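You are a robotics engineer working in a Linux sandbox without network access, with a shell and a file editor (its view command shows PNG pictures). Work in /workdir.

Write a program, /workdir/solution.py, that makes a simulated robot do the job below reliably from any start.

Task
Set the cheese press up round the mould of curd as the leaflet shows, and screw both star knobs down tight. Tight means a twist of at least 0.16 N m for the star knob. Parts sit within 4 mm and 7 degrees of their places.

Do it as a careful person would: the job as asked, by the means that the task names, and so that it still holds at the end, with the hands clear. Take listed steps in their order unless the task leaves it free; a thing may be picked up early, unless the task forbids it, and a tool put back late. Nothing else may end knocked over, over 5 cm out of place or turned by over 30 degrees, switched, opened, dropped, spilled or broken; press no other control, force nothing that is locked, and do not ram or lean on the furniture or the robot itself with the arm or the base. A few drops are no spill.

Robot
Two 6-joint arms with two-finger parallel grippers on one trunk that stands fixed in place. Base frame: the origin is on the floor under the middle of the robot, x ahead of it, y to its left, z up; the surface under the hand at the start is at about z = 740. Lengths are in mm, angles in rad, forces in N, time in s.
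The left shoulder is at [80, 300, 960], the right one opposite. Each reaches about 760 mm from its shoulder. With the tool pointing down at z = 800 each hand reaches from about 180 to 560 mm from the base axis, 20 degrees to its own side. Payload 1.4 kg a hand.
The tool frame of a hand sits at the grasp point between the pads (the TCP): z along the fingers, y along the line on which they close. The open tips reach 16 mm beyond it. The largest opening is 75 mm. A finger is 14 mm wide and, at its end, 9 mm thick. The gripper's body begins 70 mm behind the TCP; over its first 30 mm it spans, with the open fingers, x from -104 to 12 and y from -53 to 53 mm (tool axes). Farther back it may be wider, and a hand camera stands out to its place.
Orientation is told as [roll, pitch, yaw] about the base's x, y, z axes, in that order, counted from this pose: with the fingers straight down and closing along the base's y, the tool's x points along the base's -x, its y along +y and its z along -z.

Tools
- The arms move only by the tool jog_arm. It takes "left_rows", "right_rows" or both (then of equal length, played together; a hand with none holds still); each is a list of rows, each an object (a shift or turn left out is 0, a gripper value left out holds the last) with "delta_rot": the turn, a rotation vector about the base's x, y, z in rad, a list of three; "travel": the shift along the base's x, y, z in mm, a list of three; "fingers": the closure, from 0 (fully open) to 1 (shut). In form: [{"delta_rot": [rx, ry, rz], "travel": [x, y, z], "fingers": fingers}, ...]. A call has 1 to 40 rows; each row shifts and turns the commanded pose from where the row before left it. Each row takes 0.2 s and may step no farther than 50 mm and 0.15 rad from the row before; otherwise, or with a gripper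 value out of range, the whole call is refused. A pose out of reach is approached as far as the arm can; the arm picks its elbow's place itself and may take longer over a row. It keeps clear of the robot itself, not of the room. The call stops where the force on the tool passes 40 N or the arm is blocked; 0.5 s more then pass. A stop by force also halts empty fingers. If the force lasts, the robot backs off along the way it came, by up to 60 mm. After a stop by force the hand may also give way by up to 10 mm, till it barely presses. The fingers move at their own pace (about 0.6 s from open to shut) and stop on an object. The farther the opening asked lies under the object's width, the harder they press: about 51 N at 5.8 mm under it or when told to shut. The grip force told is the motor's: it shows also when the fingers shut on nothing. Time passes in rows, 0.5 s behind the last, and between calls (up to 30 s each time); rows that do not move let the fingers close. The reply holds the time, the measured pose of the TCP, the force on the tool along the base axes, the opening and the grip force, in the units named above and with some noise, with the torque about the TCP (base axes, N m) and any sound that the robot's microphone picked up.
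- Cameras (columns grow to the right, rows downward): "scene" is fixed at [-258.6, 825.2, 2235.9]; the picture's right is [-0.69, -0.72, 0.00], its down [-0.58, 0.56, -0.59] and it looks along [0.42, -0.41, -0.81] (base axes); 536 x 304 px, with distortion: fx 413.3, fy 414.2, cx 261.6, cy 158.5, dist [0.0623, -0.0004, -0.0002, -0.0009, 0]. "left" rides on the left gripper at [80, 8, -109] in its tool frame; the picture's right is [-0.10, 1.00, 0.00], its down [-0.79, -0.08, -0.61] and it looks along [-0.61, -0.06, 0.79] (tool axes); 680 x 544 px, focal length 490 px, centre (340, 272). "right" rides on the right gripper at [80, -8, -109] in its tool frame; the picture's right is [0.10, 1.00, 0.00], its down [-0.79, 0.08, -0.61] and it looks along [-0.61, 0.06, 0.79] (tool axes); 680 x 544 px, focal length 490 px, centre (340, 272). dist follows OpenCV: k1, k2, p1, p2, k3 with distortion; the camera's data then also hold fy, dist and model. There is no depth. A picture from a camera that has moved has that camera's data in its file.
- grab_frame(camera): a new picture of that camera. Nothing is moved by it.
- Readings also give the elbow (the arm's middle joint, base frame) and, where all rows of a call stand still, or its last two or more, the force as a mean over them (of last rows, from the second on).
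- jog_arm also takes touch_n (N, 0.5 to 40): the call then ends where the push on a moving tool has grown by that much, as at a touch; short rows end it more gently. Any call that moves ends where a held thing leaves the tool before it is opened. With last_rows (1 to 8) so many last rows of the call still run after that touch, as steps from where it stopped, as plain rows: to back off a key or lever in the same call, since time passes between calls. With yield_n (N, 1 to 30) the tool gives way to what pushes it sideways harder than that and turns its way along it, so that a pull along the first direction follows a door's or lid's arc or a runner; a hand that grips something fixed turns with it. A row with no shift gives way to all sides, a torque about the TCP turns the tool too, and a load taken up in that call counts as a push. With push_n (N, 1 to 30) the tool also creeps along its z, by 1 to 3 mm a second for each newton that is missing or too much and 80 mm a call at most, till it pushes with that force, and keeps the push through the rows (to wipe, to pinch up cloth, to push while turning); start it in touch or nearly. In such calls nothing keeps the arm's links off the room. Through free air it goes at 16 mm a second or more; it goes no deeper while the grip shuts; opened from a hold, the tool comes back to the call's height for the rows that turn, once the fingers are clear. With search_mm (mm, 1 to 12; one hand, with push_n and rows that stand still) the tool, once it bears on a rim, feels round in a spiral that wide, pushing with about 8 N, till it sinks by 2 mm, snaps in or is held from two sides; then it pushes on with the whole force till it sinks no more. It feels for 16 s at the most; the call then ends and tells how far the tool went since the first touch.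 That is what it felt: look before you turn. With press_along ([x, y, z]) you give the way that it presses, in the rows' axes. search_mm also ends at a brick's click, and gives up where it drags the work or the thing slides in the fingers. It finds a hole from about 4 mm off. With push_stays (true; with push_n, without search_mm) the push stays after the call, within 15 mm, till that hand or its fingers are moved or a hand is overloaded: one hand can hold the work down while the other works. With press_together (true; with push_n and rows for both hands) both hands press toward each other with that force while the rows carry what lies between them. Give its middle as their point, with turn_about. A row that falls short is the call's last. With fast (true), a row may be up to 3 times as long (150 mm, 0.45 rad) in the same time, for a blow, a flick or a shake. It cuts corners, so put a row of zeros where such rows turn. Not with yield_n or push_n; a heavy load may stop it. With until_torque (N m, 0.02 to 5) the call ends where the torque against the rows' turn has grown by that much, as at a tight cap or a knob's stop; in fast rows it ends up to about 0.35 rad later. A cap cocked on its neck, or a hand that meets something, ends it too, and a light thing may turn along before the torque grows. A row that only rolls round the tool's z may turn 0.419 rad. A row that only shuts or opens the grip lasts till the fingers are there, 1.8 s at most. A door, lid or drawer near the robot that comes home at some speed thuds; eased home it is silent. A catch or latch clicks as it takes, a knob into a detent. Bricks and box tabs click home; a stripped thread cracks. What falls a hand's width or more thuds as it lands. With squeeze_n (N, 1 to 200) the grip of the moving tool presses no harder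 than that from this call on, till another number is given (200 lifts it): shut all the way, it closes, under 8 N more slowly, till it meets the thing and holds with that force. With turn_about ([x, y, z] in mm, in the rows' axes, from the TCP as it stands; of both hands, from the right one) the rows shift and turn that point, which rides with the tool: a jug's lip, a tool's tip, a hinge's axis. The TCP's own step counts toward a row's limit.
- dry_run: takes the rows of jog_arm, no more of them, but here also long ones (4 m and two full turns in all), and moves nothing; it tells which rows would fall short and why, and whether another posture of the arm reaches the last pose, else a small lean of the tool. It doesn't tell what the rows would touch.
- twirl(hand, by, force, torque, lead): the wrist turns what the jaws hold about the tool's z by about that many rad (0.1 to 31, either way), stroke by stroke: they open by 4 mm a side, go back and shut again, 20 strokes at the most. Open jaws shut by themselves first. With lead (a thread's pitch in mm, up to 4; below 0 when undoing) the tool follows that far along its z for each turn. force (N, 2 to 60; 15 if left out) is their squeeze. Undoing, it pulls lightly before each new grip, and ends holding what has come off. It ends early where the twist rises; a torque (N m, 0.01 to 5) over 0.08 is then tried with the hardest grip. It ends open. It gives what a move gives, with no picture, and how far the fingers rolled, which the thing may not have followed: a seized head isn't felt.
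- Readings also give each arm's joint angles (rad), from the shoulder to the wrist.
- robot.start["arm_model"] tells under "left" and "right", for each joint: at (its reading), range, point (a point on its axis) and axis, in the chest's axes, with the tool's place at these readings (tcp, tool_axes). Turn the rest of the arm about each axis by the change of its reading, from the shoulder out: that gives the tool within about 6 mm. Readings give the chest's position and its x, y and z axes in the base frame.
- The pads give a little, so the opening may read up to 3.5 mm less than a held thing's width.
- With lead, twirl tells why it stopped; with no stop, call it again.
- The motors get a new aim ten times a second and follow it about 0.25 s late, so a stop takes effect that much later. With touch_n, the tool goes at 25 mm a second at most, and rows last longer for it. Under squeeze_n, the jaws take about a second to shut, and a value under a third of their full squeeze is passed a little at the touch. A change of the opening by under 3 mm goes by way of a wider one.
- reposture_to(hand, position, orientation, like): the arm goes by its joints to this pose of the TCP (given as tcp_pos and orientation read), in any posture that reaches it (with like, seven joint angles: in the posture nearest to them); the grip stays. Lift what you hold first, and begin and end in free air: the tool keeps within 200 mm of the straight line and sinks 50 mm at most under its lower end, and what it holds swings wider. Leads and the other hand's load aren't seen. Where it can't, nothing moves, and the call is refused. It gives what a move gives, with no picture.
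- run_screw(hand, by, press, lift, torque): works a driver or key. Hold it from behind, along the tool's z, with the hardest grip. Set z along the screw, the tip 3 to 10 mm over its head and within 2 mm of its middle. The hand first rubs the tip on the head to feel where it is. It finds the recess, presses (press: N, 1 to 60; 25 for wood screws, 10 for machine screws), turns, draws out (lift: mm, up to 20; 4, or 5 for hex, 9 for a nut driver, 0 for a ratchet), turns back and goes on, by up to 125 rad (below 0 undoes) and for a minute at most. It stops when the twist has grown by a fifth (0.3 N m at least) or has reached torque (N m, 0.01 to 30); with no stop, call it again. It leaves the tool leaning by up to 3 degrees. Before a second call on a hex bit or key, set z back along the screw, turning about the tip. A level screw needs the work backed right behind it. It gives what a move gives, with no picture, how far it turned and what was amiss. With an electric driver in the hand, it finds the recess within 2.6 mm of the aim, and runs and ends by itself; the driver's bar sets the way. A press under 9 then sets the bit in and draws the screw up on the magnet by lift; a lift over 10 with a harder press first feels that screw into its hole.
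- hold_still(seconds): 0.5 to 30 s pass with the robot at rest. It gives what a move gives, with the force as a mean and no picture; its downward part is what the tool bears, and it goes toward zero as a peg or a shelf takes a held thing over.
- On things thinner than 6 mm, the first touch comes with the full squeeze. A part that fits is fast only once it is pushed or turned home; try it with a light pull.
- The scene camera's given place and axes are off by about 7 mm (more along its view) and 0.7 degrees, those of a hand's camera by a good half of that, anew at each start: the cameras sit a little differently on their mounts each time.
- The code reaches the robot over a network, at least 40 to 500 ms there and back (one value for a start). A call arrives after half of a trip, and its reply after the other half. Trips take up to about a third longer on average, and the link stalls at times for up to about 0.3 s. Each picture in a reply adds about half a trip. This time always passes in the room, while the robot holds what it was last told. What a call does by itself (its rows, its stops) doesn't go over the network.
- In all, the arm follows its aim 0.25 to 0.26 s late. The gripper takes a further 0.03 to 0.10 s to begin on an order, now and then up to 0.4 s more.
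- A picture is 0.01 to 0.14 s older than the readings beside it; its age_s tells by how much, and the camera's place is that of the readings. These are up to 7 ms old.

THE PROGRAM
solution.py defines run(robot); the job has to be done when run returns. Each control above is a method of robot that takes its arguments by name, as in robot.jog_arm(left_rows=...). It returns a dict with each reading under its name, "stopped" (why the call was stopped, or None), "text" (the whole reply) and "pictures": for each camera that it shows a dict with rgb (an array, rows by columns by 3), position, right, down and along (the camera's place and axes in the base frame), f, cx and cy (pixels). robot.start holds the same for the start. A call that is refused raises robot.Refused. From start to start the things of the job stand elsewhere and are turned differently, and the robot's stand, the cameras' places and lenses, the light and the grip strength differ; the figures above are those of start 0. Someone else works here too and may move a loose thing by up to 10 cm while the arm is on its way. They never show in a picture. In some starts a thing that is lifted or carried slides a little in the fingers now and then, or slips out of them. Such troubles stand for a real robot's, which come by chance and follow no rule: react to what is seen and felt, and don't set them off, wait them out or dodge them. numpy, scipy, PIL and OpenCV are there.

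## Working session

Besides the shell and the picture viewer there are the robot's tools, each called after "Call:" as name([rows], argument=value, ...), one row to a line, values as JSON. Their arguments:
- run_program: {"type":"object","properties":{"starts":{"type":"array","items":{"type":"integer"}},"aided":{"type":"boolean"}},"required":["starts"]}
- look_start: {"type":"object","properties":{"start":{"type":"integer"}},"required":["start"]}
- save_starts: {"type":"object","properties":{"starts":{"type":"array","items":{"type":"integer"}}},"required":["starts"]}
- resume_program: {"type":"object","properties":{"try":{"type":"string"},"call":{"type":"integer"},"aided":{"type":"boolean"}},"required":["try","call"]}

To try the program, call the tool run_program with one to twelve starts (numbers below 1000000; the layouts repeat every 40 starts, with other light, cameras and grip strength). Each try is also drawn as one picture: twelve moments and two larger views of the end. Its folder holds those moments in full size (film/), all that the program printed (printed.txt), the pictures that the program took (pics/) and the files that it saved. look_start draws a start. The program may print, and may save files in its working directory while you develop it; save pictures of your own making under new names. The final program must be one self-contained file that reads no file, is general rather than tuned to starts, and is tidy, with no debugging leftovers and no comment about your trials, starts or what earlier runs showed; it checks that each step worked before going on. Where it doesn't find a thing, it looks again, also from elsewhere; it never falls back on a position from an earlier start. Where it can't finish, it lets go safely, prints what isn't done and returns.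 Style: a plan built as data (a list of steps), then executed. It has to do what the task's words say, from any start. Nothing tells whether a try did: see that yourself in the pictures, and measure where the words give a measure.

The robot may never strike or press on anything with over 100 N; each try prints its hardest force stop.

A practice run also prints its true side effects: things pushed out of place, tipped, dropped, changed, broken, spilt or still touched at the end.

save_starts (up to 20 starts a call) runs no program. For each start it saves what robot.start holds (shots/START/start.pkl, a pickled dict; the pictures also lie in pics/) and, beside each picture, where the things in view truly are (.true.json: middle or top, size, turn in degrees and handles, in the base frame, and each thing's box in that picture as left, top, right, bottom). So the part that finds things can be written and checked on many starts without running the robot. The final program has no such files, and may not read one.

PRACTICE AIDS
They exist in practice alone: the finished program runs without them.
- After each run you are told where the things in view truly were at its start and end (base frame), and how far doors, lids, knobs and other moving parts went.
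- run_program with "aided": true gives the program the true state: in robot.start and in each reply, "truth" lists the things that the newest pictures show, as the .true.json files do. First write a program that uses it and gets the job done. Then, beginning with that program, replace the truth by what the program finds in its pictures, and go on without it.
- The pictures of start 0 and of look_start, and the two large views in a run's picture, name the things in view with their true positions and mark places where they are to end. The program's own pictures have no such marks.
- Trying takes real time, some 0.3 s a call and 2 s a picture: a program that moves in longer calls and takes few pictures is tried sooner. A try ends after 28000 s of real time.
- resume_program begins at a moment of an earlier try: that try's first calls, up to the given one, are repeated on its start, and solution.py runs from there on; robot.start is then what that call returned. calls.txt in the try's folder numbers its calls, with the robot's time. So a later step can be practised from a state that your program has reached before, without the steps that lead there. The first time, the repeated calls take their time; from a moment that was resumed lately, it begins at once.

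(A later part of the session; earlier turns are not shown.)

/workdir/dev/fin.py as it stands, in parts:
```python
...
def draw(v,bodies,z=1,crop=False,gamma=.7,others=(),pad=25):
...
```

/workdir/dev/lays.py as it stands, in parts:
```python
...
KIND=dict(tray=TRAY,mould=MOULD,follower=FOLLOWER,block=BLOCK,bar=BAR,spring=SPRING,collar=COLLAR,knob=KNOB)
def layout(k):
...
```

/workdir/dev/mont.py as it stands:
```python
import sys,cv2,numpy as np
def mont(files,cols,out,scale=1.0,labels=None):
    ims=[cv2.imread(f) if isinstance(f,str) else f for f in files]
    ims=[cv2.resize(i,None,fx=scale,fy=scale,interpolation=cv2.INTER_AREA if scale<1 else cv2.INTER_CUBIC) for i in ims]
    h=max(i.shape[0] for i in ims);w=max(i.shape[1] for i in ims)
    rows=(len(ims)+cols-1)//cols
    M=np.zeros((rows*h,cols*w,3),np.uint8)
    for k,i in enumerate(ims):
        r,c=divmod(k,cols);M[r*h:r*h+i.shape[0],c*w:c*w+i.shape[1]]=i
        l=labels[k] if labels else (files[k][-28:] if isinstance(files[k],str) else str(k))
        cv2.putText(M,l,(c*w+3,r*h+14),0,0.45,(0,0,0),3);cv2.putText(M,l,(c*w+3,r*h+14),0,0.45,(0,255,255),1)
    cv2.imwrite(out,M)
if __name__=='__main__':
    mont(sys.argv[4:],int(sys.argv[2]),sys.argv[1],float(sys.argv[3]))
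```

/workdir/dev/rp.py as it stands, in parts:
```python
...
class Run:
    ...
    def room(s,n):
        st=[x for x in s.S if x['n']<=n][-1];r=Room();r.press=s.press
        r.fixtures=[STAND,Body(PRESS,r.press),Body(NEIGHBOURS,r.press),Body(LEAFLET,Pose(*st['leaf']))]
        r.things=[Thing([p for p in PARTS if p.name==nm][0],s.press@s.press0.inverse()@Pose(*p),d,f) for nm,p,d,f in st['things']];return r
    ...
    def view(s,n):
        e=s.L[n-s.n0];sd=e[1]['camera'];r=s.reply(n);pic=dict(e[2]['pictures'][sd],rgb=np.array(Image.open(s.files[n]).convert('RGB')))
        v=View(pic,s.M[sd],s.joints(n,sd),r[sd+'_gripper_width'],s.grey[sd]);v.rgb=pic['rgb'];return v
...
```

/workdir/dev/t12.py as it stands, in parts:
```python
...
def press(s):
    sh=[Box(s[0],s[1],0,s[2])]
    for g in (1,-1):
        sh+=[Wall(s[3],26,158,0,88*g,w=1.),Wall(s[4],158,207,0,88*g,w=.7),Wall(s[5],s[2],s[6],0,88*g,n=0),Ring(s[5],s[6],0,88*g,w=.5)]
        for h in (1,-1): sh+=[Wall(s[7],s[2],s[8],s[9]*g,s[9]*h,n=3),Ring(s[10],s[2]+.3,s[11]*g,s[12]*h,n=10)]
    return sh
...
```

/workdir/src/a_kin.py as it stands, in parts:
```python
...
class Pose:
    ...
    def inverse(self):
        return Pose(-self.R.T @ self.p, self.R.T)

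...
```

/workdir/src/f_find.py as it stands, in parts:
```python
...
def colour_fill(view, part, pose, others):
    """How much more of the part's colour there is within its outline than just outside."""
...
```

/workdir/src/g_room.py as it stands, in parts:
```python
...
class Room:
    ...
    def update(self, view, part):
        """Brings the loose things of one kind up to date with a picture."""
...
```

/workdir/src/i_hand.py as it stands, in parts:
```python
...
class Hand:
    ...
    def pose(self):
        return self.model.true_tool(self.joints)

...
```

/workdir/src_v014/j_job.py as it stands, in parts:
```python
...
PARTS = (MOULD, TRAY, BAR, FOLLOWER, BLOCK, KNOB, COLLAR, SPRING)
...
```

```bash
cd /workdir; cat dev/suffix.py dev/mk.py dev/rp.py dev/z7.py; diff src/f_find.py src_v014/f_find.py
```

```text
# ================= development only
import pickle, time, traceback, os
np.set_printoptions(linewidth=200, suppress=True, precision=1)
TAP = None
class Tap:
    def __init__(s, robot, n=0):
        s.r, s.start, s.Refused, s.n, s.log = robot, robot.start, robot.Refused, n, [('start', {}, robot.start)]
    def __getattr__(s, name):
        def call(**kw):
            r = getattr(s.r, name)(**kw); s.n += 1; s.log.append((name, kw, r)); s.last = r
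            return r
        return call
LINES = []
def say(*a):
    LINES.append(f'[{TAP.n}] ' + ' '.join(str(x) for x in a)); open('lines.txt', 'a').write(LINES[-1]+'\n')
def ps(p): return f"{p.p.round(1)} y{heading(p.R[:,0])/DEG:.1f} l{lean(p.R)/DEG:.1f}"
def draw(v, bodies, crop=340, pad=30, gamma=.7):
    img = (255*(v.rgb[:, :, ::-1]/255.)**gamma).astype(np.uint8)
    U = [v.outline(b, o)[1] for b, o in bodies]; o = np.zeros(2); z = 0.5
    if crop and U and len(U[0]):
        lo, hi = U[0].min(0), U[0].max(0); r = int((hi-lo).max()/2+pad); o = ((lo+hi)/2-r).round(); z = crop/(2*r)
        img = cv2.warpAffine(img, np.array([[1, 0, -o[0]], [0, 1, -o[1]]]), (2*r, 2*r))
    img = cv2.resize(img, None, fx=z, fy=z, interpolation=cv2.INTER_CUBIC if z > 1 else cv2.INTER_AREA)
    for k, uu in enumerate(U):
        for u in uu: cv2.circle(img, tuple((((u-o+.5)*z-.5)*16).round().astype(int).tolist()), 12, [(0, 0, 255), (0, 200, 0), (255, 0, 255)][min(k, 2)], -1, cv2.LINE_AA, 4)
    return img[::-1, ::-1].copy()
def shot(v, tag, bodies, **kw):
    os.makedirs('ov', exist_ok=True); cv2.imwrite(f'ov/{TAP.n:03d}_{tag}.png', draw(v, bodies, **kw))
def patch(owner, name):
    def deco(f):
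        old = owner[name] if isinstance(owner, dict) else getattr(owner, name)
        new = lambda *a, **k: f(old, *a, **k)
        if isinstance(owner, dict): owner[name] = new
        else: setattr(owner, name, new)
    return deco
@patch(View, '__init__')
def _(old, s, pic, *a): old(s, pic, *a); s.rgb = pic['rgb']
@patch(Hand, 'push')
def _(old, s, *c, **k):
    r = old(s, *c, **k); d = TAP.last
    say('  mv', s.side[0], len(c), c[-1].p.round(0), 'err', s.pose.p-c[-1].p, rotvec(s.pose.R@c[-1].R.T)/DEG, 'F', d[s.side+'_wrist_force'], 'w', s.opening, (r or '')[:75], 'OUT' if 'out of reach' in d['text'] else '')
    return r
@patch(Hand, 'open_to')
def _(old, s, o, **k):
    r = old(s, o, **k); say('  open', s.side[0], o, '->', s.opening, TAP.last[s.side+'_finger_force'], r or ''); return r
LASTFIT = []
@patch(globals(), 'fit')
def _(old, *a, **k):
    m = old(*a, **k); LASTFIT.append(m); del LASTFIT[:-30]; return m
@patch(globals(), 'match_part')
def _(old, v, part, rough, others, *a):
    LASTFIT.clear(); p = old(v, part, rough, others, *a)
    if v.in_front:
        b = max(LASTFIT, key=lambda m: m.score)
        say(' match', part.name, p and ps(p), 'shift', b.pose.p-rough.p, f'{b.score:.2f} {colour_fill(v,part,b.pose):.2f}'); shot(v, 'match', [(Body(part.shape, p or b.pose), others)])
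    return p
@patch(globals(), 'plan_carry')
def _(old, m, room, th, goal, rise):
    t0 = time.time(); c, e = old(m, room, th, goal, rise)
    say('plan', th.part.name, ps(th.pose), c and f"{c.side} tilt {np.arctan2(c.grip.R[0,2],-c.grip.R[2,2])/DEG:.0f} cost {c.cost:.1f} yaw {heading(c.take.tool.R[:,1])/DEG-90:.0f}>{heading(c.leave.tool.R[:,1])/DEG-90:.0f}", 'direct' if e is goal else e and ps(e), f'{time.time()-t0:.0f}s')
    return c, e
@patch(Hand, 'sweep')
def _(old, s, arc, o, *a, **k):
    r = old(s, arc, o, *a, **k); d = TAP.last
    say('  sweep', s.side[0], 'turn' if o == 0 else 'back', len(arc), 'err', s.pose.p-arc[-1].p, 'yaw %.0f/%.0f' % tuple(wrap(heading(p.R[:,1])-np.pi/2)/DEG for p in (s.pose, arc[-1])), 'F', d[s.side+'_wrist_force'], 'T', d[s.side+'_torque'], 'w', s.opening, (r or '')[:70])
    return r
@patch(Hand, 'note')
def _(old, s, r):
    old(s, r)
    if TAP and 'text' in r:
        for l in r['text'].split('\n'):
            if l and 'joints allow' not in l and not l.startswith(('t:', 'left_', 'right_', 'chest', 'stopped')): say('   TEXT', l[:200])
@patch(Job, 'lower')
def _(old, s, hand, near, goal, rise):
    r = old(s, hand, near, goal, rise); say('lower', hand.load.part.name, f'left {r:.1f} of {rise}'); return r
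@patch(Job, 'feel_for_fit')
def _(old, s, hand):
    p = hand.pose; r = old(s, hand); say('FEEL', hand.pose.p-p.p); return r
@patch(Job, 'sight_load')
def _(old, s, hand, v, *a):
    LASTFIT.clear(); h = hand.held; r = old(s, hand, v, *a)
    say(' load', 'shift', hand.held.p-h.p, 'turn', rotvec(hand.held.R@h.R.T)/DEG, f'{max(m.score for m in LASTFIT):.2f}')
    shot(v, 'load', [(Body(hand.load.part.shape, v.tool@hand.held), s.room.in_sight(hand.load))]); return r
@patch(Job, 'sight_assembly')
def _(old, s, v, load=()):
    LASTFIT.clear(); r = old(s, v, load); m = LASTFIT[-1]
    say(' assembly', r.world(v.tool.p)-v.tool.p, f'{m.score:.2f} n{m.samples}')
    shot(v, 'assembly', [(Body(Group(s.room.assembly()), r), load)]+[(b, []) for b in load], crop=560, pad=60); return r
@patch(Job, 'sight_placed')
def _(old, s, v, th, g):
    r = old(s, v, th, g); m = max(LASTFIT[1:], key=lambda m: m.merit)
    say('placed', th.part.name, 'was', ps(s.room.press.inverse()@th.pose), 'seen', r and ps(s.room.press.inverse()@r), f'{m.score:.2f} n{m.samples}')
    shot(v, 'placed', [(Body(th.part.shape, m.pose), s.room.in_sight(th))], pad=60); return r
@patch(Job, 'scan')
def _(old, s, v):
    t0 = time.time(); was = {t: t.pose for t in s.room.things}; old(s, v)
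    say(' scan', f'{time.time()-t0:.0f}s', ' '.join(f"{'' if t in was else '+'}{t.part.name.split()[-1][:4]}({t.pose.p[0]:.0f},{t.pose.p[1]:.0f})~{t.doubt:.0f}" for t in s.room.things if was.get(t) is not t.pose), *[f'-{t.part.name}' for t in was if t not in s.room.things])
    shot(v, 'scan', [(t.body, s.room.in_sight(t)) for t in s.room.things], crop=0)
@patch(Trouble, '__init__')
def _(old, s, *a): old(s, *a); say('TROUBLE', *a)
def pk(p): return p and (p.p, p.R)
def unpk(t): return t and Pose(*t)
def keep(job, k):
    r = job.room
    pickle.dump(dict(n=TAP.n, k=k, press=pk(r.press), leaf=pk(r.fixtures[3].pose), things=[(t.part.name, pk(t.pose), t.doubt, t.fitted) for t in r.things],
        hands={sd: (0, h.model.errors, h.grey) for sd, h in job.hands.items()}, reply={a: b for a, b in next((e[2] for e in TAP.log[::-1] if 'left_tcp_pos' in e[2])).items() if a != 'pictures'}), open(f'state{k}.pkl', 'wb'))
    say('STATE', k)
def restore(robot, st):
    class R: start = dict(st['reply'], pictures={sd: dict(rgb=np.full((8, 8, 3), 150)) for sd in SIDES})
    job = Job(R); job.robot = robot; r = job.room; r.press = unpk(st['press'])
    r.fixtures = [STAND, Body(PRESS, r.press), Body(NEIGHBOURS, r.press), Body(LEAFLET, unpk(st['leaf']))]
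    r.things = [Thing([p for p in PARTS if p.name == n][0], unpk(p), d, f) for n, p, d, f in st['things']]
    for sd, h in job.hands.items():
        h.robot = robot; _, e, h.grey = st['hands'][sd]; h.model.set_errors(e)
    robot.log[0] = ('start', {}, st['reply'])
    return job
@patch(Job, 'do')
def _(old, s, step):
    k = [i for i, x in enumerate(PLAN) if x is step][0]
    keep(s, k)
    if k >= STOP: raise KeyboardInterrupt
    return old(s, step)
real_run = run
def run(robot):
    global TAP
    st = RESUME and pickle.loads(RESUME)
    TAP = Tap(robot, st['n'] if st else 0); t0 = time.process_time()
    try:
        if st:
            job = restore(TAP, st)
            if 'experiment' in globals(): experiment(job)
            else:
                for step in PLAN[st['k']:]: job.do(step)
                job.stand_back()
        else: real_run(TAP)
    except KeyboardInterrupt: pass
    except BaseException: say(traceback.format_exc()); print(traceback.format_exc()[-300:])
    pickle.dump([(a, b, dict(c, pictures={k: {x: y for x, y in p.items() if x != 'rgb'} for k, p in (c.get('pictures') or {}).items()})) for a, b, c in TAP.log], open('log.pkl', 'wb'))
    print('calls', TAP.n, 'cpu', round(time.process_time()-t0), 'troubles', len([l for l in LINES if 'TROUBLE' in l]))
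"""mk.py [stop=N] [resume=runs/xxx/stateK.pkl] [exp=file] [final]"""
import sys,glob,pickle
a=dict(x.split('=') if '=' in x else (x,1) for x in sys.argv[1:])
s=''.join(open(f).read() for f in sorted(glob.glob('/workdir/src/*.py')))
if 'final' not in a:
    r=open(a['resume'],'rb').read() if 'resume' in a else None
    s+=f"\nSTOP={a.get('stop',99)}\nRESUME={r!r}\n"+open('/workdir/dev/suffix.py').read()+(open(a['exp']).read() if 'exp' in a else '')
    if r: print('resume at call',pickle.loads(r)['n'])
compile(s,'solution.py','exec');open(a.get('out','/workdir/solution.py'),'w').write(s)
"""offline access to a run: from rp import *; R=Run('008'); R.view(53)"""
from fin import *
from PIL import Image
import os
class Run:
    def __init__(s,d):
        s.d=d if '/' in d else sorted(glob.glob(f'/workdir/runs/{d}*'))[-1];s.L=pickle.load(open(s.d+'/log.pkl','rb'))
        S=[pickle.load(open(f,'rb')) for f in glob.glob(s.d+'/state*.pkl')];g={}
        exec([l for l in open(s.d+'/solution.py') if l.startswith('RESUME=')][0],g);s.n0=0
        if g['RESUME']: S.append(pickle.loads(g['RESUME']));s.n0=S[-1]['n']
        s.S=S=sorted(S,key=lambda x:x['n'])
        own=[i+s.n0 for i,e in enumerate(s.L) if e[0]=='grab_frame'];F=sorted(glob.glob(s.d+'/pics/*.png'),key=lambda f:int(f.split('/')[-1].split('_')[0]))
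        s.files=dict(zip(own[::-1],F[::-1]));s.M={};s.grey={}
        if S:
            st=S[0]
            s.press=s.press0=Pose(*st['press'])
            for sd,(q,e,g) in st['hands'].items(): s.M[sd]=ArmModel(sd);s.M[sd].set_errors(np.r_[e,np.zeros(20-len(e))]);s.grey[sd]=g
            if len(e)<20: s.recal()
    def recal(s):
        f=s.d+'/recal.pkl'
        if not os.path.exists(f):
            S=[]
            for sd in SIDES:
                ns=[n for n in sorted(s.files) if s.L[n][1]['camera']==sd and n<24];k=0
                for n in ns:
                    v=s.view(n);x=sight_press(v,s.press)
                    if x and k<5: S.append(x);k+=1
                S+=[x for x in (sight_fingers(s.view(n)) for n in ns[:3]) if x][:2]
            p,ms=calibrate(list(s.M.values()),S,s.press);pickle.dump((p.p,p.R,{sd:m.errors for sd,m in s.M.items()}),open(f,'wb'))
        p,R,E=pickle.load(open(f,'rb'));s.press=Pose(p,R)
        for sd in SIDES: s.M[sd].set_errors(E[sd])
    def room(s,n):
        st=[x for x in s.S if x['n']<=n][-1];r=Room();r.press=s.press
        r.fixtures=[STAND,Body(PRESS,r.press),Body(NEIGHBOURS,r.press),Body(LEAFLET,Pose(*st['leaf']))]
        r.things=[Thing([p for p in PARTS if p.name==nm][0],s.press@s.press0.inverse()@Pose(*p),d,f) for nm,p,d,f in st['things']];return r
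    def reply(s,n): return next(e[2] for e in s.L[n-s.n0::-1] if 'left_tcp_pos' in e[2])
    def joints(s,n,sd): return joints_for(sd,reading(s.reply(n),sd))
    def view(s,n):
        e=s.L[n-s.n0];sd=e[1]['camera'];r=s.reply(n);pic=dict(e[2]['pictures'][sd],rgb=np.array(Image.open(s.files[n]).convert('RGB')))
        v=View(pic,s.M[sd],s.joints(n,sd),r[sd+'_gripper_width'],s.grey[sd]);v.rgb=pic['rgb'];return v
def ps(p): return f"{p.p.round(1)} y{heading(p.R[:,0])/DEG:.1f} l{lean(p.R)/DEG:.1f}"
"""replay the survey of runs and compare with the truth"""
from rp import *
exec(open('/workdir/dev/lays.py').read())
for run in sys.argv[1:]:
    R=Run(run);lay=layout(int(run.split('start')[1])%40);room=R.room(R.S[0]['n']);room.things=[];t0=time.time();off=R.press.p-lay.press.p
    ns=[n for n in sorted(R.files) if n<=R.S[0]['n']];fs=[bool(sight_fingers(R.view(n))) for n in ns[:2]+ns[5:7]]
    for n in [n for n in ns if n<24][::2]+[n for n in ns if n>=24]:
        v=R.view(n)
        for part in PARTS: room.update(v,part)
    out=[]
    for t in room.things:
        u=min((u for u in lay.things if u.part is t.part),key=lambda u:np.linalg.norm(u.pose.p-t.pose.p),default=None)
        d=(R.press.inverse()@t.pose).p-(lay.press.inverse()@u.pose).p if u else np.ones(3)*99
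        out.append(f"{t.part.name.split()[-1][:4]} {np.hypot(*d[:2]):.1f}/{d[2]:.0f}"+(f" y{wrap(heading(t.pose.R[:,0])-heading(u.pose.R[:,0]),t.part.period)/DEG:.0f}" if t.part.period and u else ''))
    print(run,fs,f'{time.time()-t0:.0f}s',len(room.things),'; '.join(out),flush=True)
38c38
< def colour_fill(view, part, pose, others):
---
> def colour_fill(view, part, pose):
40,50c40,44
<     def filled(pixels):
<         hull = cv2.convexHull(pixels.round().astype(np.int32))
<         return cv2.fillConvexPoly(np.zeros(view.free.shape, np.uint8), hull, 1)
< 
<     whole = filled(view.project(pose.world(part.shape.edges(pose.local(view.camera.p))[:, :3])))
<     pixels = view.outline(Body(part.shape, pose), others)[1]
<     if len(pixels) < 6:
<         return 0.0
<     zones = filled(pixels), cv2.dilate(whole, np.ones((15, 15))) - cv2.dilate(whole, np.ones((5, 5)))
<     inside, outside = (in_colour(view.hsv[zone * view.free > 0], part.colour) for zone in zones)
<     return inside.sum() / (len(inside) + 1) - outside.sum() / (len(outside) + 1)
---
>     pixels = view.project(pose.world(part.shape.edges(pose.local(view.camera.p))[:, :3]))
>     inside = cv2.fillConvexPoly(np.zeros(view.free.shape, np.uint8), cv2.convexHull(pixels.round().astype(np.int32)), 1)
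>     outside = cv2.dilate(inside, np.ones((15, 15))) - cv2.dilate(inside, np.ones((5, 5)))
>     shares = [in_colour(view.hsv[zone * view.free > 0], part.colour) for zone in (inside, outside)]
>     return shares[0].sum() / (len(shares[0]) + 1) - shares[1].sum() / (len(shares[1]) + 1)
59,77c53,68
< def all_ways_round(part, pose):
<     """A pose, and those of the same part turned about its axis."""
<     count = {SPRING: 8, TRAY: 4, KNOB: 4}.get(part, 1)
<     return [spun(pose, part.period * k / count) for k in range(count)]
< 
< 
< def resting_spread(part, doubt):
<     return [doubt, doubt, min(1 + doubt / 3, 2.5), 0.003, 0.003, {BAR: 0.006 * doubt, SPRING: 0.1}.get(part, 0.1 * part.period)]
< 
< 
< def match_part(view, part, guesses, spread, others, frame=None):
<     """The best match for a part within spread of the guessed poses; None if the picture does not show it there."""
<     colour, count = part is not MOULD and part.colour, max(5 // len(guesses), 2)
<     matches = [match for guess in guesses
<                for match in fit_widely(view, Body(part.shape, guess), spread, others, frame, colour, count)]
<     fills = [(colour_fill(view, part, match.pose, others) if colour else 0.45, match)
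<              for match in sorted(matches, key=lambda match: -match.merit)[:8]]
<     fill, best = max(fills, key=lambda entry: entry[1].merit + 0.4 * entry[0])
<     return best if best.score > 0.42 and best.score + fill > 1 and best.samples > 15 else None
---
> def match_part(view, part, rough, others, doubt=12.0):
>     """The pose of a resting part that lies within about doubt of a rough one; None if it is not there."""
>     reach = min(2 * np.ceil(0.7 * doubt * view.focal / np.linalg.norm(rough.p - view.camera.p)), 40)
>     spread, matches, guesses = [doubt, doubt, 1.5, 0.003, 0.003, 0.1], [], [rough]
>     if part is BAR:
>         guesses += [rough @ upright(doubt * k, 0, 0) for k in (-1.3, -0.65, 0.65, 1.3)]
>     elif part.period and doubt > 4:
>         count = 8 if part is SPRING else 4
>         guesses += [rough.swung(part.period * k / count, rough.p) for k in range(1, count)]
>     for guess in guesses:
>         body = Body(part.shape, guess)
>         starts = (guess, view.best_shift(body, reach, others, part.colour))
>         matches += [fit(view, body, spread, others, start=start) for start in starts]
>     fill, best = max(((colour_fill(view, part, match.pose), match) for match in matches),
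>                      key=lambda entry: entry[1].score + 0.4 * entry[0])
>     return best.pose if best.score > 0.42 and best.score + (0.4 if part is MOULD else fill) > 1 else None
```

```bash
cd /workdir; ls runs | tail -20; ls runs/014_start47*; grep -n "STATE" runs/014_start47*/lines.txt | tr '\n' ' '; awk '/STATE 4/,/STATE 8/' runs/014_start47*/lines.txt | cut -c1-190 | head -130
```

```text
005_start6
006_start1
006_start3
007_start17
007_start23
008_start17
009_start17
010_start17
011_start17
012_start17
013_start17
013_start2
013_start31
013_start7
014_start42
014_start47
014_start54
014_start61
014_start65
014_start71
calls.txt
film
film.png
lines.txt
log.pkl
ov
pics
printed.txt
recal.pkl
solution.py
state0.pkl
state1.pkl
state10.pkl
state11.pkl
state12.pkl
state2.pkl
state3.pkl
state4.pkl
state5.pkl
state6.pkl
state7.pkl
state8.pkl
state9.pkl
37:[41] STATE 0 67:[65] STATE 1 98:[90] STATE 2 128:[114] STATE 3 157:[137] STATE 4 187:[161] STATE 5 215:[183] STATE 6 245:[207] STATE 7 274:[230] STATE 8 303:[253] STATE 9 333:[277] STATE 10 375:[311] STATE 11 437:[358] STATE 12 [137] STATE 4
[138]   mv r 1 [ 316. -175.  937.] err [-0.1  0.1 -0.1] [-0.4 -0.   0. ] F [1.0, -0.9, -0.3] w 61.7  
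[139]   open r 75 -> 75.1 0.0 
[140]  scan 12s bar(364,-161)~3 coll(444,-302)~3 spri(505,-287)~3
[140] plan bar [ 364.2 -160.6  741.8] y100.4 l0.0 left tilt 53 cost 3.0 yaw -80>-90 direct 2s
[141]   mv r 1 [ 330. -390. 1010.] err [-1.3  1.4  0.3] [-0.  -0.3  0. ] F [3.2, -1.4, 1.4] w 75.1  
[142]   mv l 1 [340. -32. 789.] err [-0.7  1.5  1.4] [ 0.1 -0.   0.6] F [-0.7, 1.9, 2.2] w 74.9  
[143]   open l 60 -> 60.2 0.1 
[144]  match bar [ 364.5 -165.5  743. ] y100.4 l0.1 shift [ 0.3 -4.9  1.3] 0.75 0.91
[145]   mv l 2 [348. -76. 760.] err [-0.6 -0.   0.4] [ 0.1  0.2 -0.3] F [-1.3, 1.1, 1.2] w 60.2  
[146]  match bar [ 363.  -165.6  743.5] y100.1 l0.2 shift [-1.5 -0.1  0.5] 0.94 0.78
[147]   open l 0 -> 35.5 57.8 
[148]   mv l 1 [349. -77. 789.] err [ -5.9   7.2 -13. ] [2.  1.8 0.1] F [0.2, 0.5, -1.4] w 35.5  
[149]  load shift [-0.5  0.4  0.8] turn [-0.  -0.  -0.4] 0.90
[150]   mv l 2 [506. -15. 983.] err [ 3.3 -3.   3.2] [-0.5 -0.3  0.5] F [-1.6, 1.2, -0.5] w 35.5  
[151]  load shift [ 0.1 -0.3  0. ] turn [0.3 0.1 0.2] 0.90
[151]  assembly [ 1.7 -0.1 -0.3] 0.71 n122
[152]   mv l 1 [507. -15. 977.] err [ 0.  -0.6 -2.7] [ 0.1  0.2 -0.2] F [-1.5, 0.0, -2.2] w 35.5  
[153]  load shift [-0.1 -0.   0.2] turn [ 0.2 -0.   0.2] 0.91
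[153]  assembly [ 1.5  0.1 -0.4] 0.67 n149
[154]   mv l 1 [507. -14. 974.] err [ 0.7 -0.6 -2. ] [-0.1  0.1 -0.1] F [-8.4, 1.6, -3.5] w 35.5  
[155]   mv l 1 [507. -14. 972.] err [-0.  -0.4  1. ] [-0.2  0.  -0.2] F [2.1, 0.1, -0.5] w 35.5  
[156]   mv l 1 [507. -14. 880.] err [-0.8 -0.  86.7] [ 0.4  0.3 -0.1] F [2.8, -1.6, 1.2] w 35.5 stopped in row 3 (left hand): the force on the tool changed by as much as w 
[157]   mv l 1 [507. -14. 880.] err [-0.2 -1.5 12.2] [-0.4 -0.5 -0.2] F [-1.0, 1.1, 1.4] w 35.5  
[157] lower bar left 0.2 of 79.0
[158]   open l 46 -> 46.7 0.0 
[159]   mv l 1 [507.  25. 922.] err [  0.9   0.4 -11.9] [0.1 0.4 0.2] F [0.5, 0.0, -0.8] w 46.7  
[160]   mv l 1 [507.  25. 922.] err [-1.3  1.1 -0.9] [0.2 0.4 0.2] F [-0.6, 0.4, -0.7] w 46.7  
[161]  assembly [0.7 0.2 0.4] 0.75 n330
[161] placed bar was [  1.5  -1.5 133.5] y89.9 l0.6 seen [  1.3  -1.8 133.3] y90.2 l0.5 0.76 n153
[161] STATE 5
[162]   mv l 1 [ 330.  390. 1010.] err [ 1.8 -1.7  4.2] [ 0.2 -0.3 -0.8] F [1.2, 0.3, 0.6] w 46.7  
[162] plan spring [ 505.  -286.7  740.3] y-0.0 l0.0 right tilt 35 cost 2.4 yaw -20>30 direct 2s
[163]   mv r 1 [ 471. -274.  814.] err [-1.  -1.7  0.1] [ 0.  -0.1 -0.1] F [-1.5, -0.5, 0.1] w 75.1  
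[164]   open r 45 -> 45.0 0.1 
[165]  match spring [ 505.5 -288.4  740. ] y-45.0 l0.0 shift [ 0.5 -1.7 -0.3] 0.87 0.91
[166]   mv r 2 [ 498. -286.  773.] err [ 0.   3.2 -0.2] [-0.2  0.4  0.2] F [-0.2, -0.3, 0.8] w 45.0  
[167]  match spring [ 505.8 -290.2  740.4] y-45.1 l0.0 shift [ 0.3 -1.9  0.4] 0.75 0.85
[168]   mv r 1 [ 498. -288.  774.] err [ 0.9 -1.6 -0.7] [ 0.3  0.3 -0. ] F [0.7, -0.5, -0.6] w 45.0  
[169]   mv r 1 [ 498. -288.  774.] err [-1.  -0.6 -2.3] [-0.1  0.2  0.1] F [0.4, -0.5, -0.8] w 45.0  
[170]   open r 0 -> 19.8 58.0 
[171]   mv r 1 [ 497. -288.  798.] err [-2.2 -0.3 -0.8] [-0.   0.2  0. ] F [-0.3, -0.8, -0.5] w 19.8  
[172]  load shift [ 0.6 -0.6 -0.4] turn [ 0.4  0.1 -0.1] 0.77
[173]   mv r 2 [498. -22. 995.] err [2.  1.6 5. ] [ 0.6 -0.1  0.3] F [-2.4, -2.0, -1.0] w 19.8  
[174]  load shift [ 0.5 -0.1 -0.8] turn [ 0.1 -0.  -0.1] 0.76
[174]  assembly [0.  0.6 0.3] 0.75 n47
[175]   mv r 1 [499. -21. 989.] err [ 0.2  0.3 -1.2] [-0.2  0.3 -0.2] F [3.9, 2.3, 1.5] w 19.8  
[176]  load shift [ 0.1 -0.  -0.2] turn [ 0.1 -0.  -0. ] 0.76
[176]  assembly [-0.2  0.7  0.2] 0.58 n87
[177]   mv r 1 [499. -21. 985.] err [-0.1 -0.3 -4. ] [-0.2  0.3 -0.1] F [2.5, 0.6, 0.4] w 19.8  
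[178]   mv r 1 [499. -21. 983.] err [ 0.3 -0.1 -0.4] [0.  0.1 0.2] F [2.4, 1.1, 0.3] w 19.8  
[179]   mv r 1 [499. -21. 909.] err [ 0.8 -0.6 53.3] [ 0.2 -0.2  0.2] F [-2.3, -1.0, -1.7] w 19.8 stopped in row 7 (right hand): the force on the tool changed by as much as  
[180]   mv r 1 [499. -21. 909.] err [2.1 0.6 8.2] [ 0.8 -1.   0.2] F [-0.3, 0.9, 1.1] w 19.8  
[180] lower spring left -3.8 of 61.0
[181]   open r 31 -> 31.0 0.1 
[182]   mv r 1 [476. -38. 955.] err [ 0.1  0.5 -6.1] [-0.3  0.4 -0.1] F [2.1, 0.7, 0.0] w 31.0  
[183]  assembly [ 0.7 -0.2  0.7] 0.50 n144
[183] placed spring was [  2.4  89.7 147.6] y10.2 l1.3 seen [  1.1  86.8 150.6] y-35.0 l0.1 0.90 n67
[183] STATE 6
[184]   mv r 2 [ 445. -345.  855.] err [-1.4  2.6  3.6] [ 0.1 -0.5  0.2] F [-1.9, 0.6, 0.5] w 31.0  
[185]   open r 75 -> 74.9 0.0 
[186]  scan 5s coll(442,-304)~2 coll(520,-347)~2 knob(452,-447)~2 spri(451,-353)~2 -spring
[186] plan spring [ 451.1 -353.2  740.1] y-90.0 l0.0 right tilt 25 cost 1.2 yaw -40>10 direct 3s
[187]   mv r 1 [ 432. -337.  812.] err [-1.  -0.7 -1.4] [ 0.2  0.4 -0.1] F [0.3, -1.0, -0.4] w 74.9  
[188]   open r 45 -> 45.0 0.0 
[189]  match spring [ 452.6 -353.9  740.5] y-0.1 l0.0 shift [ 1.5 -0.6  0.4] 0.85 0.92
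[190]   mv r 2 [ 450. -351.  767.] err [ 1.1 -0.   2. ] [-0.3 -0.5 -0. ] F [-0.7, 0.0, 0.4] w 45.0  
[191]  match spring [ 452.3 -355.2  740.9] y-0.2 l0.0 shift [-0.2 -1.4  0.4] 0.80 0.92
[192]   mv r 1 [ 449. -353.  768.] err [2.  0.2 0.6] [-0.1 -0.2 -0.2] F [1.0, 0.4, -0.6] w 45.0  
[193]   mv r 1 [ 449. -353.  768.] err [0.8 0.7 0.3] [-0.   0.2  0.2] F [0.9, 1.0, -0.1] w 45.0  
[194]   open r 0 -> 20.3 57.5 
[195]   mv r 1 [ 449. -352.  795.] err [-2.9 -0.5 -4.2] [-0.   0.6 -0.1] F [0.8, 0.8, -1.2] w 20.3  
[196]  load shift [-0.2  0.8 -0. ] turn [-0.4  0.2  0.2] 0.75
[197]   mv r 2 [ 500. -194.  991.] err [-0.4 -0.4  2.4] [ 0.5 -0.3  0.1] F [-2.5, -0.1, -1.9] w 19.6  
[198]  load shift [ 0.1  0.1 -0.2] turn [ 0.2  0.7 -0.1] 0.78
[198]  assembly [ 0.2 -1.1 -0.8] 0.54 n235
[199]   mv r 1 [ 500. -195.  984.] err [ 0.7 -0.2 -0.8] [0.  0.3 0. ] F [1.9, 1.2, 0.1] w 19.6  
[200]  load shift [ 0.  -0.1 -0. ] turn [ 0.2  0.3 -0.1] 0.78
[200]  assembly [ 0.3 -1.1 -0.9] 0.53 n254
[201]   mv r 1 [ 500. -195.  981.] err [ 0.7 -0.3 -0.7] [-0.1  0.5  0. ] F [1.9, 0.5, 0.1] w 19.6  
[202]   mv r 1 [ 500. -195.  979.] err [ 0.7 -0.  -0.3] [-0.1  0.   0. ] F [2.3, 0.5, 0.9] w 19.6  
[203]   mv r 1 [ 500. -195.  905.] err [1.6 0.4 8.9] [ 0.2 -1.3 -0. ] F [1.1, -0.1, 2.6] w 19.6  
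[203] lower spring left -3.1 of 61.0
[204]   open r 31 -> 30.2 0.1 
[205]   mv r 1 [ 480. -199.  957.] err [-0.6 -0.9 -7.7] [-0.1  0.6  0.1] F [-0.5, -0.3, -0.8] w 30.2  
[206]   mv r 1 [ 480. -199.  957.] err [ 1.2 -0.   1.5] [0.  0.1 0.1] F [0.4, -0.2, -1.0] w 30.2  
[207]  assembly [-0.1  0.3  0.1] 0.52 n532
[207] placed spring was [  2.4 -88.7 147.1] y50.0 l1.3 seen [ -0.2 -86.9 152. ] y-40.2 l0.2 0.87 n61
[207] STATE 7
[208]   mv r 2 [ 433. -295.  850.] err [-1.6  3.3  4.9] [-0.2 -0.5 -0. ] F [-1.2, 0.4, -0.7] w 30.2  
[209]   open r 75 -> 74.9 0.1 
[210]  scan 2s coll(442,-304)~2
[210] plan collar [ 441.8 -303.9  740.4] y0.0 l0.0 right tilt 35 cost 1.5 yaw 0>30 direct 2s
[211]   mv r 1 [ 408. -304.  801.] err [ 1.2 -0.9 -1.9] [ 0.   0.1 -0. ] F [1.7, 0.0, -1.0] w 74.9  
[212]   open r 53 -> 52.9 0.0 
[213]  match collar [ 442.8 -303.5  742.2] y0.0 l0.0 shift [1.  0.4 1.8] 0.96 0.91
[214]   mv r 2 [ 438. -303.  761.] err [-1.  -2.2  2.1] [ 0.  -0.2 -0.1] F [-0.9, 0.6, 0.1] w 52.9  
[215]  match collar [ 441.6 -303.7  743.3] y-0.0 l0.0 shift [-1.2 -0.2  1.1] 0.92 0.90
[216]   mv r 1 [ 437. -304.  763.] err [ 0.7  0.1 -0.2] [ 0.  -0.1  0. ] F [-0.8, -0.4, 0.0] w 52.9  
[217]   open r 0 -> 27.8 58.3 
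[218]   mv r 1 [ 438. -303.  789.] err [-4.6  0.1 -5.6] [ 0.   1.1 -0.1] F [0.7, -0.2, -1.7] w 27.8  
[219]  load shift [0.4 0.5 0. ] turn [ 0.1  0.  -0. ] 0.93
[220]   mv r 2 [502. -19. 983.] err [ 1.8 -0.1  2.2] [ 0.3 -0.4 -0. ] F [-3.9, -1.6, -2.0] w 27.8  
[221]  load shift [-0.  0.  0.] turn [-0.  -0.1  0. ] 0.94
[221]  assembly [-0.1  0.2  0.2] 0.49 n98
[222]   mv r 1 [502. -19. 978.] err [ 1.5 -0.   0.5] [-0.1  0.1  0. ] F [-0.1, 0.2, -0.5] w 27.8  
[223]  load shift [ 0.  0. -0.] turn [ 0.  0. -0.] 0.95
[223]  assembly [0.1 0.9 0.7] 0.58 n141
[224]   mv r 1 [502. -18. 975.] err [ 0.6 -0.8 -2.3] [-0.3  0.3  0. ] F [-6.4, -4.0, -2.8] w 27.8  
[225]   mv r 1 [502. -18. 973.] err [-0.1  0.2 -1.9] [-0.1  0.2  0.1] F [2.2, 1.9, 0.1] w 27.8  
[226]   mv r 1 [502. -18. 931.] err [-1.   0.6 32.6] [-0.3  0.4  0.2] F [4.0, 2.3, 2.3] w 27.8 stopped in row 3 (right hand): the force on the tool changed by as much as  
[227]   mv r 1 [502. -18. 931.] err [ 0.2 -0.   8. ] [ 0.7 -1.3  0. ] F [0.2, 1.2, 2.8] w 27.8  
[227] lower collar left -4.0 of 29.0
[228]   open r 39 -> 38.7 0.0 
[229]   mv r 1 [477. -32. 978.] err [ 3.7  1.4 -5. ] [0.1 0.  0.1] F [1.7, 0.6, -0.6] w 38.7  
[230]  assembly [0. 0. 0.] 0.32 n127
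[230] placed collar was [  0.7  89.2 179.7] y30.0 l1.5 seen [ -0.4  89.1 180.3] y30.0 l0.9 0.90 n87
[230] STATE 8
```

```bash
cd /workdir; for d in runs/014*; do echo $d $(tail -1 $d/printed.txt) $(ls $d/pics/*.png | wc -l); done; cat /tmp/a /tmp/b | tail -12 | cut -c1-250; cat dev/fin.py; cat dev/lays.py; pkill -f z7.py; ls dev
```

```text
runs/014_start42 calls 375 cpu 294 troubles 11 124
runs/014_start47 calls 408 cpu 233 troubles 1 115
runs/014_start54 calls 407 cpu 247 troubles 0 114
runs/014_start61 calls 100 cpu 178 troubles 9 38
runs/014_start65 calls 205 cpu 215 troubles 9 70
runs/014_start71 calls 166 cpu 162 troubles 11 60
014_start42 [True, True, True, True] 140s 11 knob 4.1/-0 y2; coll 5.0/-1; coll 5.5/-1; spri 4.0/-0 y-22; spri 0.9/1 y11; moul 1.8/1; tray 2.3/0 y-1; bar 1.3/1 y-0; knob 4.6/1 y0; foll 1.9/1; bloc 3.3/-1
014_start47 [True, True, True, True] 125s 11 moul 1.8/1; bar 2.4/1 y1; knob 3.5/-1 y-6; coll 3.4/-2; spri 2.2/1 y-21; spri 2.9/1 y-91; tray 2.8/1 y0; coll 3.1/-2; knob 2.3/2 y-1; foll 1.8/2; bloc 2.5/2
014_start61 [True, True, True, True] 126s 10 bar 2.8/-0 y0; bloc 2.7/-0; moul 3.9/1; knob 2.0/-0 y-1; tray 3.2/0 y0; knob 3.6/2 y-2; spri 1.7/1 y-39; coll 0.8/-0; spri 2.4/-1 y6; foll 3.1/1
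013_start2 [True, True, True, True] 143s 12 knob 4.7/-1 y3; coll 5.5/-2; coll 6.0/-1; spri 4.4/0 y23; spri 0.9/2 y-34; moul 1.4/1; tray 2.2/2 y-1; bar 0.9/1 y-1; bar 117.9/-0 y-1; knob 4.2/2 y-0; foll 1.0/1; bloc 1.4/0
013_start7 [True, True, True, True] 120s 12 moul 1.7/2; bar 2.2/1 y-0; knob 3.8/-1 y-6; coll 4.4/-2; spri 3.2/2 y-21; spri 3.6/1 y179; tray 1.8/1 y0; coll 5.4/-2; knob 3.0/1 y-1; bar 118.7/-0 y0; foll 1.3/2; bloc 2.2/2
014_start54 [True, True, True, True] 144s 10 bar 3.1/1 y1; bloc 2.6/1; spri 2.8/1 y-0; knob 2.2/1 y1; tray 2.4/1 y0; knob 4.8/1 y0; coll 2.5/-0; spri 4.5/-0 y-104; foll 1.9/2; moul 2.5/1
014_start65 [True, True, True, True] 142s 11 moul 2.8/1; knob 1.5/-1 y1; coll 1.8/-0; spri 3.1/-0 y-48; bar 1.2/1 y1; tray 2.4/0 y0; knob 2.2/1 y1; coll 0.5/-1; spri 1.9/0 y-37; foll 2.1/1; bloc 2.9/-0
014_start71 [True, True, True, True] 126s 10 spri 0.9/1 y92; bar 1.5/0 y-0; tray 2.9/-1 y-0; knob 1.9/0 y-0; coll 0.0/-1; coll 0.9/-1; spri 0.8/-1 y-7; moul 0.8/3; foll 2.7/1; bloc 3.3/-2
013_start17 [True, True, True, True] 126s 11 knob 0.4/2 y0; knob 2.5/3 y-1; coll 2.3/-1; coll 2.8/-1; spri 2.2/1 y25; spri 1.9/-1 y12; bar 36.0/-0 y0; tray 1.3/0 y-0; moul 1.7/2; bloc 2.6/2; foll 0.2/1
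013_start31 [True, True, True, True] 154s 12 spri 0.5/1 y92; moul 2.1/2; knob 32.5/-1 y1; knob 1.2/-1 y0; coll 1.3/-1; tray 1.2/-1 y-0; bar 0.9/0 y-0; coll 0.9/-0; spri 0.8/-1 y-7; knob 3.3/-0 y-7; foll 1.8/0; bloc 1.5/-2
import sys,glob,pickle,time
sys.path.insert(0,'/workdir/dev')
from mont import mont
for _f in sorted(glob.glob('/workdir/src/*.py')): exec(compile(open(_f).read(),_f,'exec'))
np.set_printoptions(linewidth=200,suppress=True,precision=2)
def reading(r,sd): return Pose(np.array(r[sd+'_tcp_pos']),Rotation.from_euler('xyz',r[sd+'_orientation']).as_matrix()@FINGERS_DOWN)
def mkview(e,M,grey):
    sd=e[1];v=View(e[3],M[sd],joints_for(sd,reading(e[5],sd)),e[5][sd+'_gripper_width'],grey[sd]);v.rgb=e[3]['rgb'];v.tag=e[2];return v
def draw(v,bodies,z=1,crop=False,gamma=.7,others=(),pad=25):
    img=(255*(v.rgb[:,:,::-1]/255.)**gamma*(0.7+0.3*v.free[...,None])).astype(np.uint8)
    U=[v.outline(b,[o for o in bodies if o is not b]+list(others))[1] for b in bodies];o=np.zeros(2)
    if crop and len(U[0]):
        lo,hi=U[0].min(0),U[0].max(0);r=int((hi-lo).max()/2+pad);o=((lo+hi)/2-r).round();z=crop/(2*r)
        img=cv2.warpAffine(img,np.array([[1,0,-o[0]],[0,1,-o[1]]]),(2*r,2*r))
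    img=cv2.resize(img,None,fx=z,fy=z,interpolation=cv2.INTER_CUBIC)
    for k,uu in enumerate(U):
        for u in uu: cv2.circle(img,tuple((((u-o+.5)*z-.5)*16).round().astype(int).tolist()),14,[(0,0,255),(0,255,0),(255,0,255)][min(k,2)],-1,cv2.LINE_AA,4)
    return img[::-1,::-1].copy()
def calrun(path,verbose=False):
    L=pickle.load(open(path,'rb'));P=[e for e in L if e[0]=='pic'];M={s:ArmModel(s) for s in SIDES};S=[];press=None
    grey={s:table_grey([e for e in P if e[1]==s][0][3]['rgb']) for s in SIDES}
    for sd in SIDES:
        for e in [e for e in P if e[1]==sd and e[2]=='finger'][:1]:
            S.append(sight_fingers(mkview(e,M,grey)));calibrate(list(M.values()),S,press or upright(0,0))
        for e in [e for e in P if e[1]==sd and e[2]=='cal']:
            v=mkview(e,M,grey);r=find_board(v);s=sight_press(v,r) if r else None
            if s: S.append(s);press,ms=calibrate(list(M.values()),S,press or r)
            if verbose: print(sd,r and r.p,s is not None,press and press.p)
    if verbose:
        print(ms,heading(press.R[:,0])/DEG)
        for m in M.values(): print(m.errors*np.r_[[1/DEG]*6,1,1,1,[1/DEG]*3,1,1,1])
    return L,P,M,grey,press,S
import json
KIND=dict(tray=TRAY,mould=MOULD,follower=FOLLOWER,block=BLOCK,bar=BAR,spring=SPRING,collar=COLLAR,knob=KNOB)
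def layout(k):
    T={}
    for f in glob.glob(f'/workdir/shots/{k}/**/*.true.json',recursive=True):
        d=json.load(open(f));d=d if isinstance(d,list) else d.get('things',d)
        for t in d: T[(t['name'],tuple(t['centre']))]=t
    N={t['name']:t for t in T.values()}
    for n,o in (('cream spout',(-127,-565)),('linen tray',(-166,657)),('separator leaflet',(143,-675))):
        if n in N: c=np.array(N[n]['centre'][:2])-o
    room=Room();room.press=upright(*c);lf=N.get('press leaflet',dict(centre=c+[190,-150],yaw=-90))
    room.fixtures=[STAND,Body(PRESS,room.press),Body(NEIGHBOURS,room.press),Body(LEAFLET,upright(*lf['centre'][:2],yaw=(lf['yaw']+90)*DEG)@upright(-96.5,0,0)@LEAFLET_LEAN)]
    room.things=[Thing(KIND[t['name'].split()[-1]],upright(*t['centre'][:2],yaw=t['yaw']*DEG)) for t in T.values() if t['name'].split()[-1] in KIND and t['name'] not in('linen tray','tap block')]
    return room
armx.py
b_try.py
ba.pkl
cal17.pkl
cal23.pkl
d1.py
d2.py
d3.py
d4.py
d5.py
d6.py
d7.py
e1.py
e2.py
e3.py
e4.py
fin.py
kin.py
lag.npy
lay.py
lay2.py
lays.py
lib.py
m1.png
m17.png
m2.png
m23.png
m3.png
mk.py
mont.py
o.txt
o1.txt
o2.txt
obs.pkl
obs_013_start17.pkl
obs_013_start2.pkl
obs_013_start31.pkl
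obs_013_start7.pkl
obs_014_start42.pkl
obs_014_start47.pkl
obs_014_start54.pkl
obs_014_start61.pkl
obs_014_start65.pkl
obs_014_start71.pkl
ov.py
ovs.py
pnp.pkl
rp.py
s17_5.pkl
shp.py
st.pkl
suffix.py
t1.py
t10.py
t11.py
t12.py
t13.py
t14.py
t15.py
t16.py
t2.py
t3.py
t4.py
t5.py
t6.py
t7.py
t8.py
t9.py
u1.py
u10.py
u11.py
u12.py
u13.py
u14.py
u2.py
u3.py
u4.py
u5.py
u6.py
u7.py
u8.py
u9.py
v1.py
v2.py
v3.py
v4.py
v5.py
v6.py
vis.py
w1.py
w2.py
w3.py
w4.py
w5.py
w6.py
w7.py
x1.py
y1.py
y2.py
y3.py
y4.py
y5.py
y6.py
y7.py
y8.py
y9.py
z1.py
z2.py
z3.py
z4.py
z5.py
z6.py
z7.py
```

```bash
cd /workdir; export OMP_NUM_THREADS=1; cat > dev/a1.py <<'E'
"""replay the survey of a run, printing each change"""
from rp import *
import cProfile,pstats
exec(open('/workdir/dev/lays.py').read())
run=sys.argv[1];parts=[KIND[k] for k in sys.argv[2].split(',')] if len(sys.argv)>2 else PARTS
R=Run(run);lay=layout(int(run.split('start')[1])%40);room=R.room(R.S[0]['n']);room.things=[]
ns=[n for n in sorted(R.files) if n<=R.S[0]['n']];ims=[]
om=match_part;LAST={}
def match_part(v,part,g,sp,o,f=None):
    m=om(v,part,g,sp,o,f)
    if m: LAST[id(m.pose)]=(m,colour_fill(v,part,m.pose,o),o)
    return m
def go():
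  for n in [n for n in ns if n<24][::2]+[n for n in ns if n>=24]:
    v=R.view(n)
    for part in parts:
        was={t:t.pose for t in room.things};room.update(v,part)
        for t in room.things:
            if was.get(t) is not t.pose:
                u=min((u for u in lay.things if u.part is t.part),key=lambda u:np.linalg.norm(u.pose.p-t.pose.p))
                d=(R.press.inverse()@t.pose).p-(lay.press.inverse()@u.pose).p;m,f,o=LAST[id(t.pose)]
                if len(parts)<8: print(n,t.part.name,'' if t in was else 'NEW',d,f'doubt {t.doubt:.1f} sc {m.score:.2f} n{m.samples} fill {f:.2f}')
                if np.linalg.norm(d)>12: ims.append(draw(v,[t.body],crop=400,others=o,pad=60))
        for t in was:
            if t not in room.things: print(n,'removed',t.part.name)
if len(parts)==8:
    cProfile.run('go()','/tmp/prof');pstats.Stats('/tmp/prof').sort_stats('cumtime').print_stats(32)
else: go()
if ims: cv2.imwrite('/workdir/dev/m_'+run+'.png',np.hstack(ims[:4]))
E
(python dev/a1.py 013_start2 bar; python dev/a1.py 013_start17 bar;  python dev/a1.py 013_start31 knob,tray,mould,bar) > /tmp/a 2>&1 &
python dev/a1.py 014_start47 | cut -c1-150; wait; cat /tmp/a
```

```text
Traceback (most recent call last):
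  File "/workdir/dev/a1.py", line 28, in <module>
    else: go()
          ~~^^
  File "/workdir/dev/a1.py", line 21, in go
    d=(R.press.inverse()@t.pose).p-(lay.press.inverse()@u.pose).p;m,f,o=LAST[id(t.pose)]
                                                                        ~~~~^^^^^^^^^^^^
KeyError: 140253052539952
Traceback (most recent call last):
  File "/workdir/dev/a1.py", line 28, in <module>
    else: go()
          ~~^^
  File "/workdir/dev/a1.py", line 21, in go
    d=(R.press.inverse()@t.pose).p-(lay.press.inverse()@u.pose).p;m,f,o=LAST[id(t.pose)]
                                                                        ~~~~^^^^^^^^^^^^
KeyError: 140425359027728
Traceback (most recent call last):
  File "/workdir/dev/a1.py", line 28, in <module>
    else: go()
          ~~^^
  File "/workdir/dev/a1.py", line 21, in go
    d=(R.press.inverse()@t.pose).p-(lay.press.inverse()@u.pose).p;m,f,o=LAST[id(t.pose)]
                                                                        ~~~~^^^^^^^^^^^^
KeyError: 140300242094896Traceback (most recent call last):
  File "/workdir/dev/a1.py", line 27, in <module>
    cProfile.run('go()','/tmp/prof');pstats.Stats('/tmp/prof').sort_stats('cumtime').print_stats(32)
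    ~~~~~~~~~~~~^^^^^^^^^^^^^^^^^^^^
    return _pyprofile._Utils(Profile).run(statement, filename, sort)
           ~~~~~~~~~~~~~~~~~~~~~~~~~~~~~~^^^^^^^^^^^^^^^^^^^^^^^^^^^
    prof.run(statement)
    ~~~~~~~~^^^^^^^^^^^
    return self.runctx(cmd, dict, dict)
           ~~~~~~~~~~~^^^^^^^^^^^^^^^^^
    exec(cmd, globals, locals)
    ~~~~^^^^^^^^^^^^^^^^^^^^^^
  File "<string>", line 1, in <module>
  File "/workdir/dev/a1.py", line 21, in go
    d=(R.press.inverse()@t.pose).p-(lay.press.inverse()@u.pose).p;m,f,o=LAST[id(t.pose)]
                                                                        ~~~~^^^^^^^^^^^^
KeyError: 140240739337424
```

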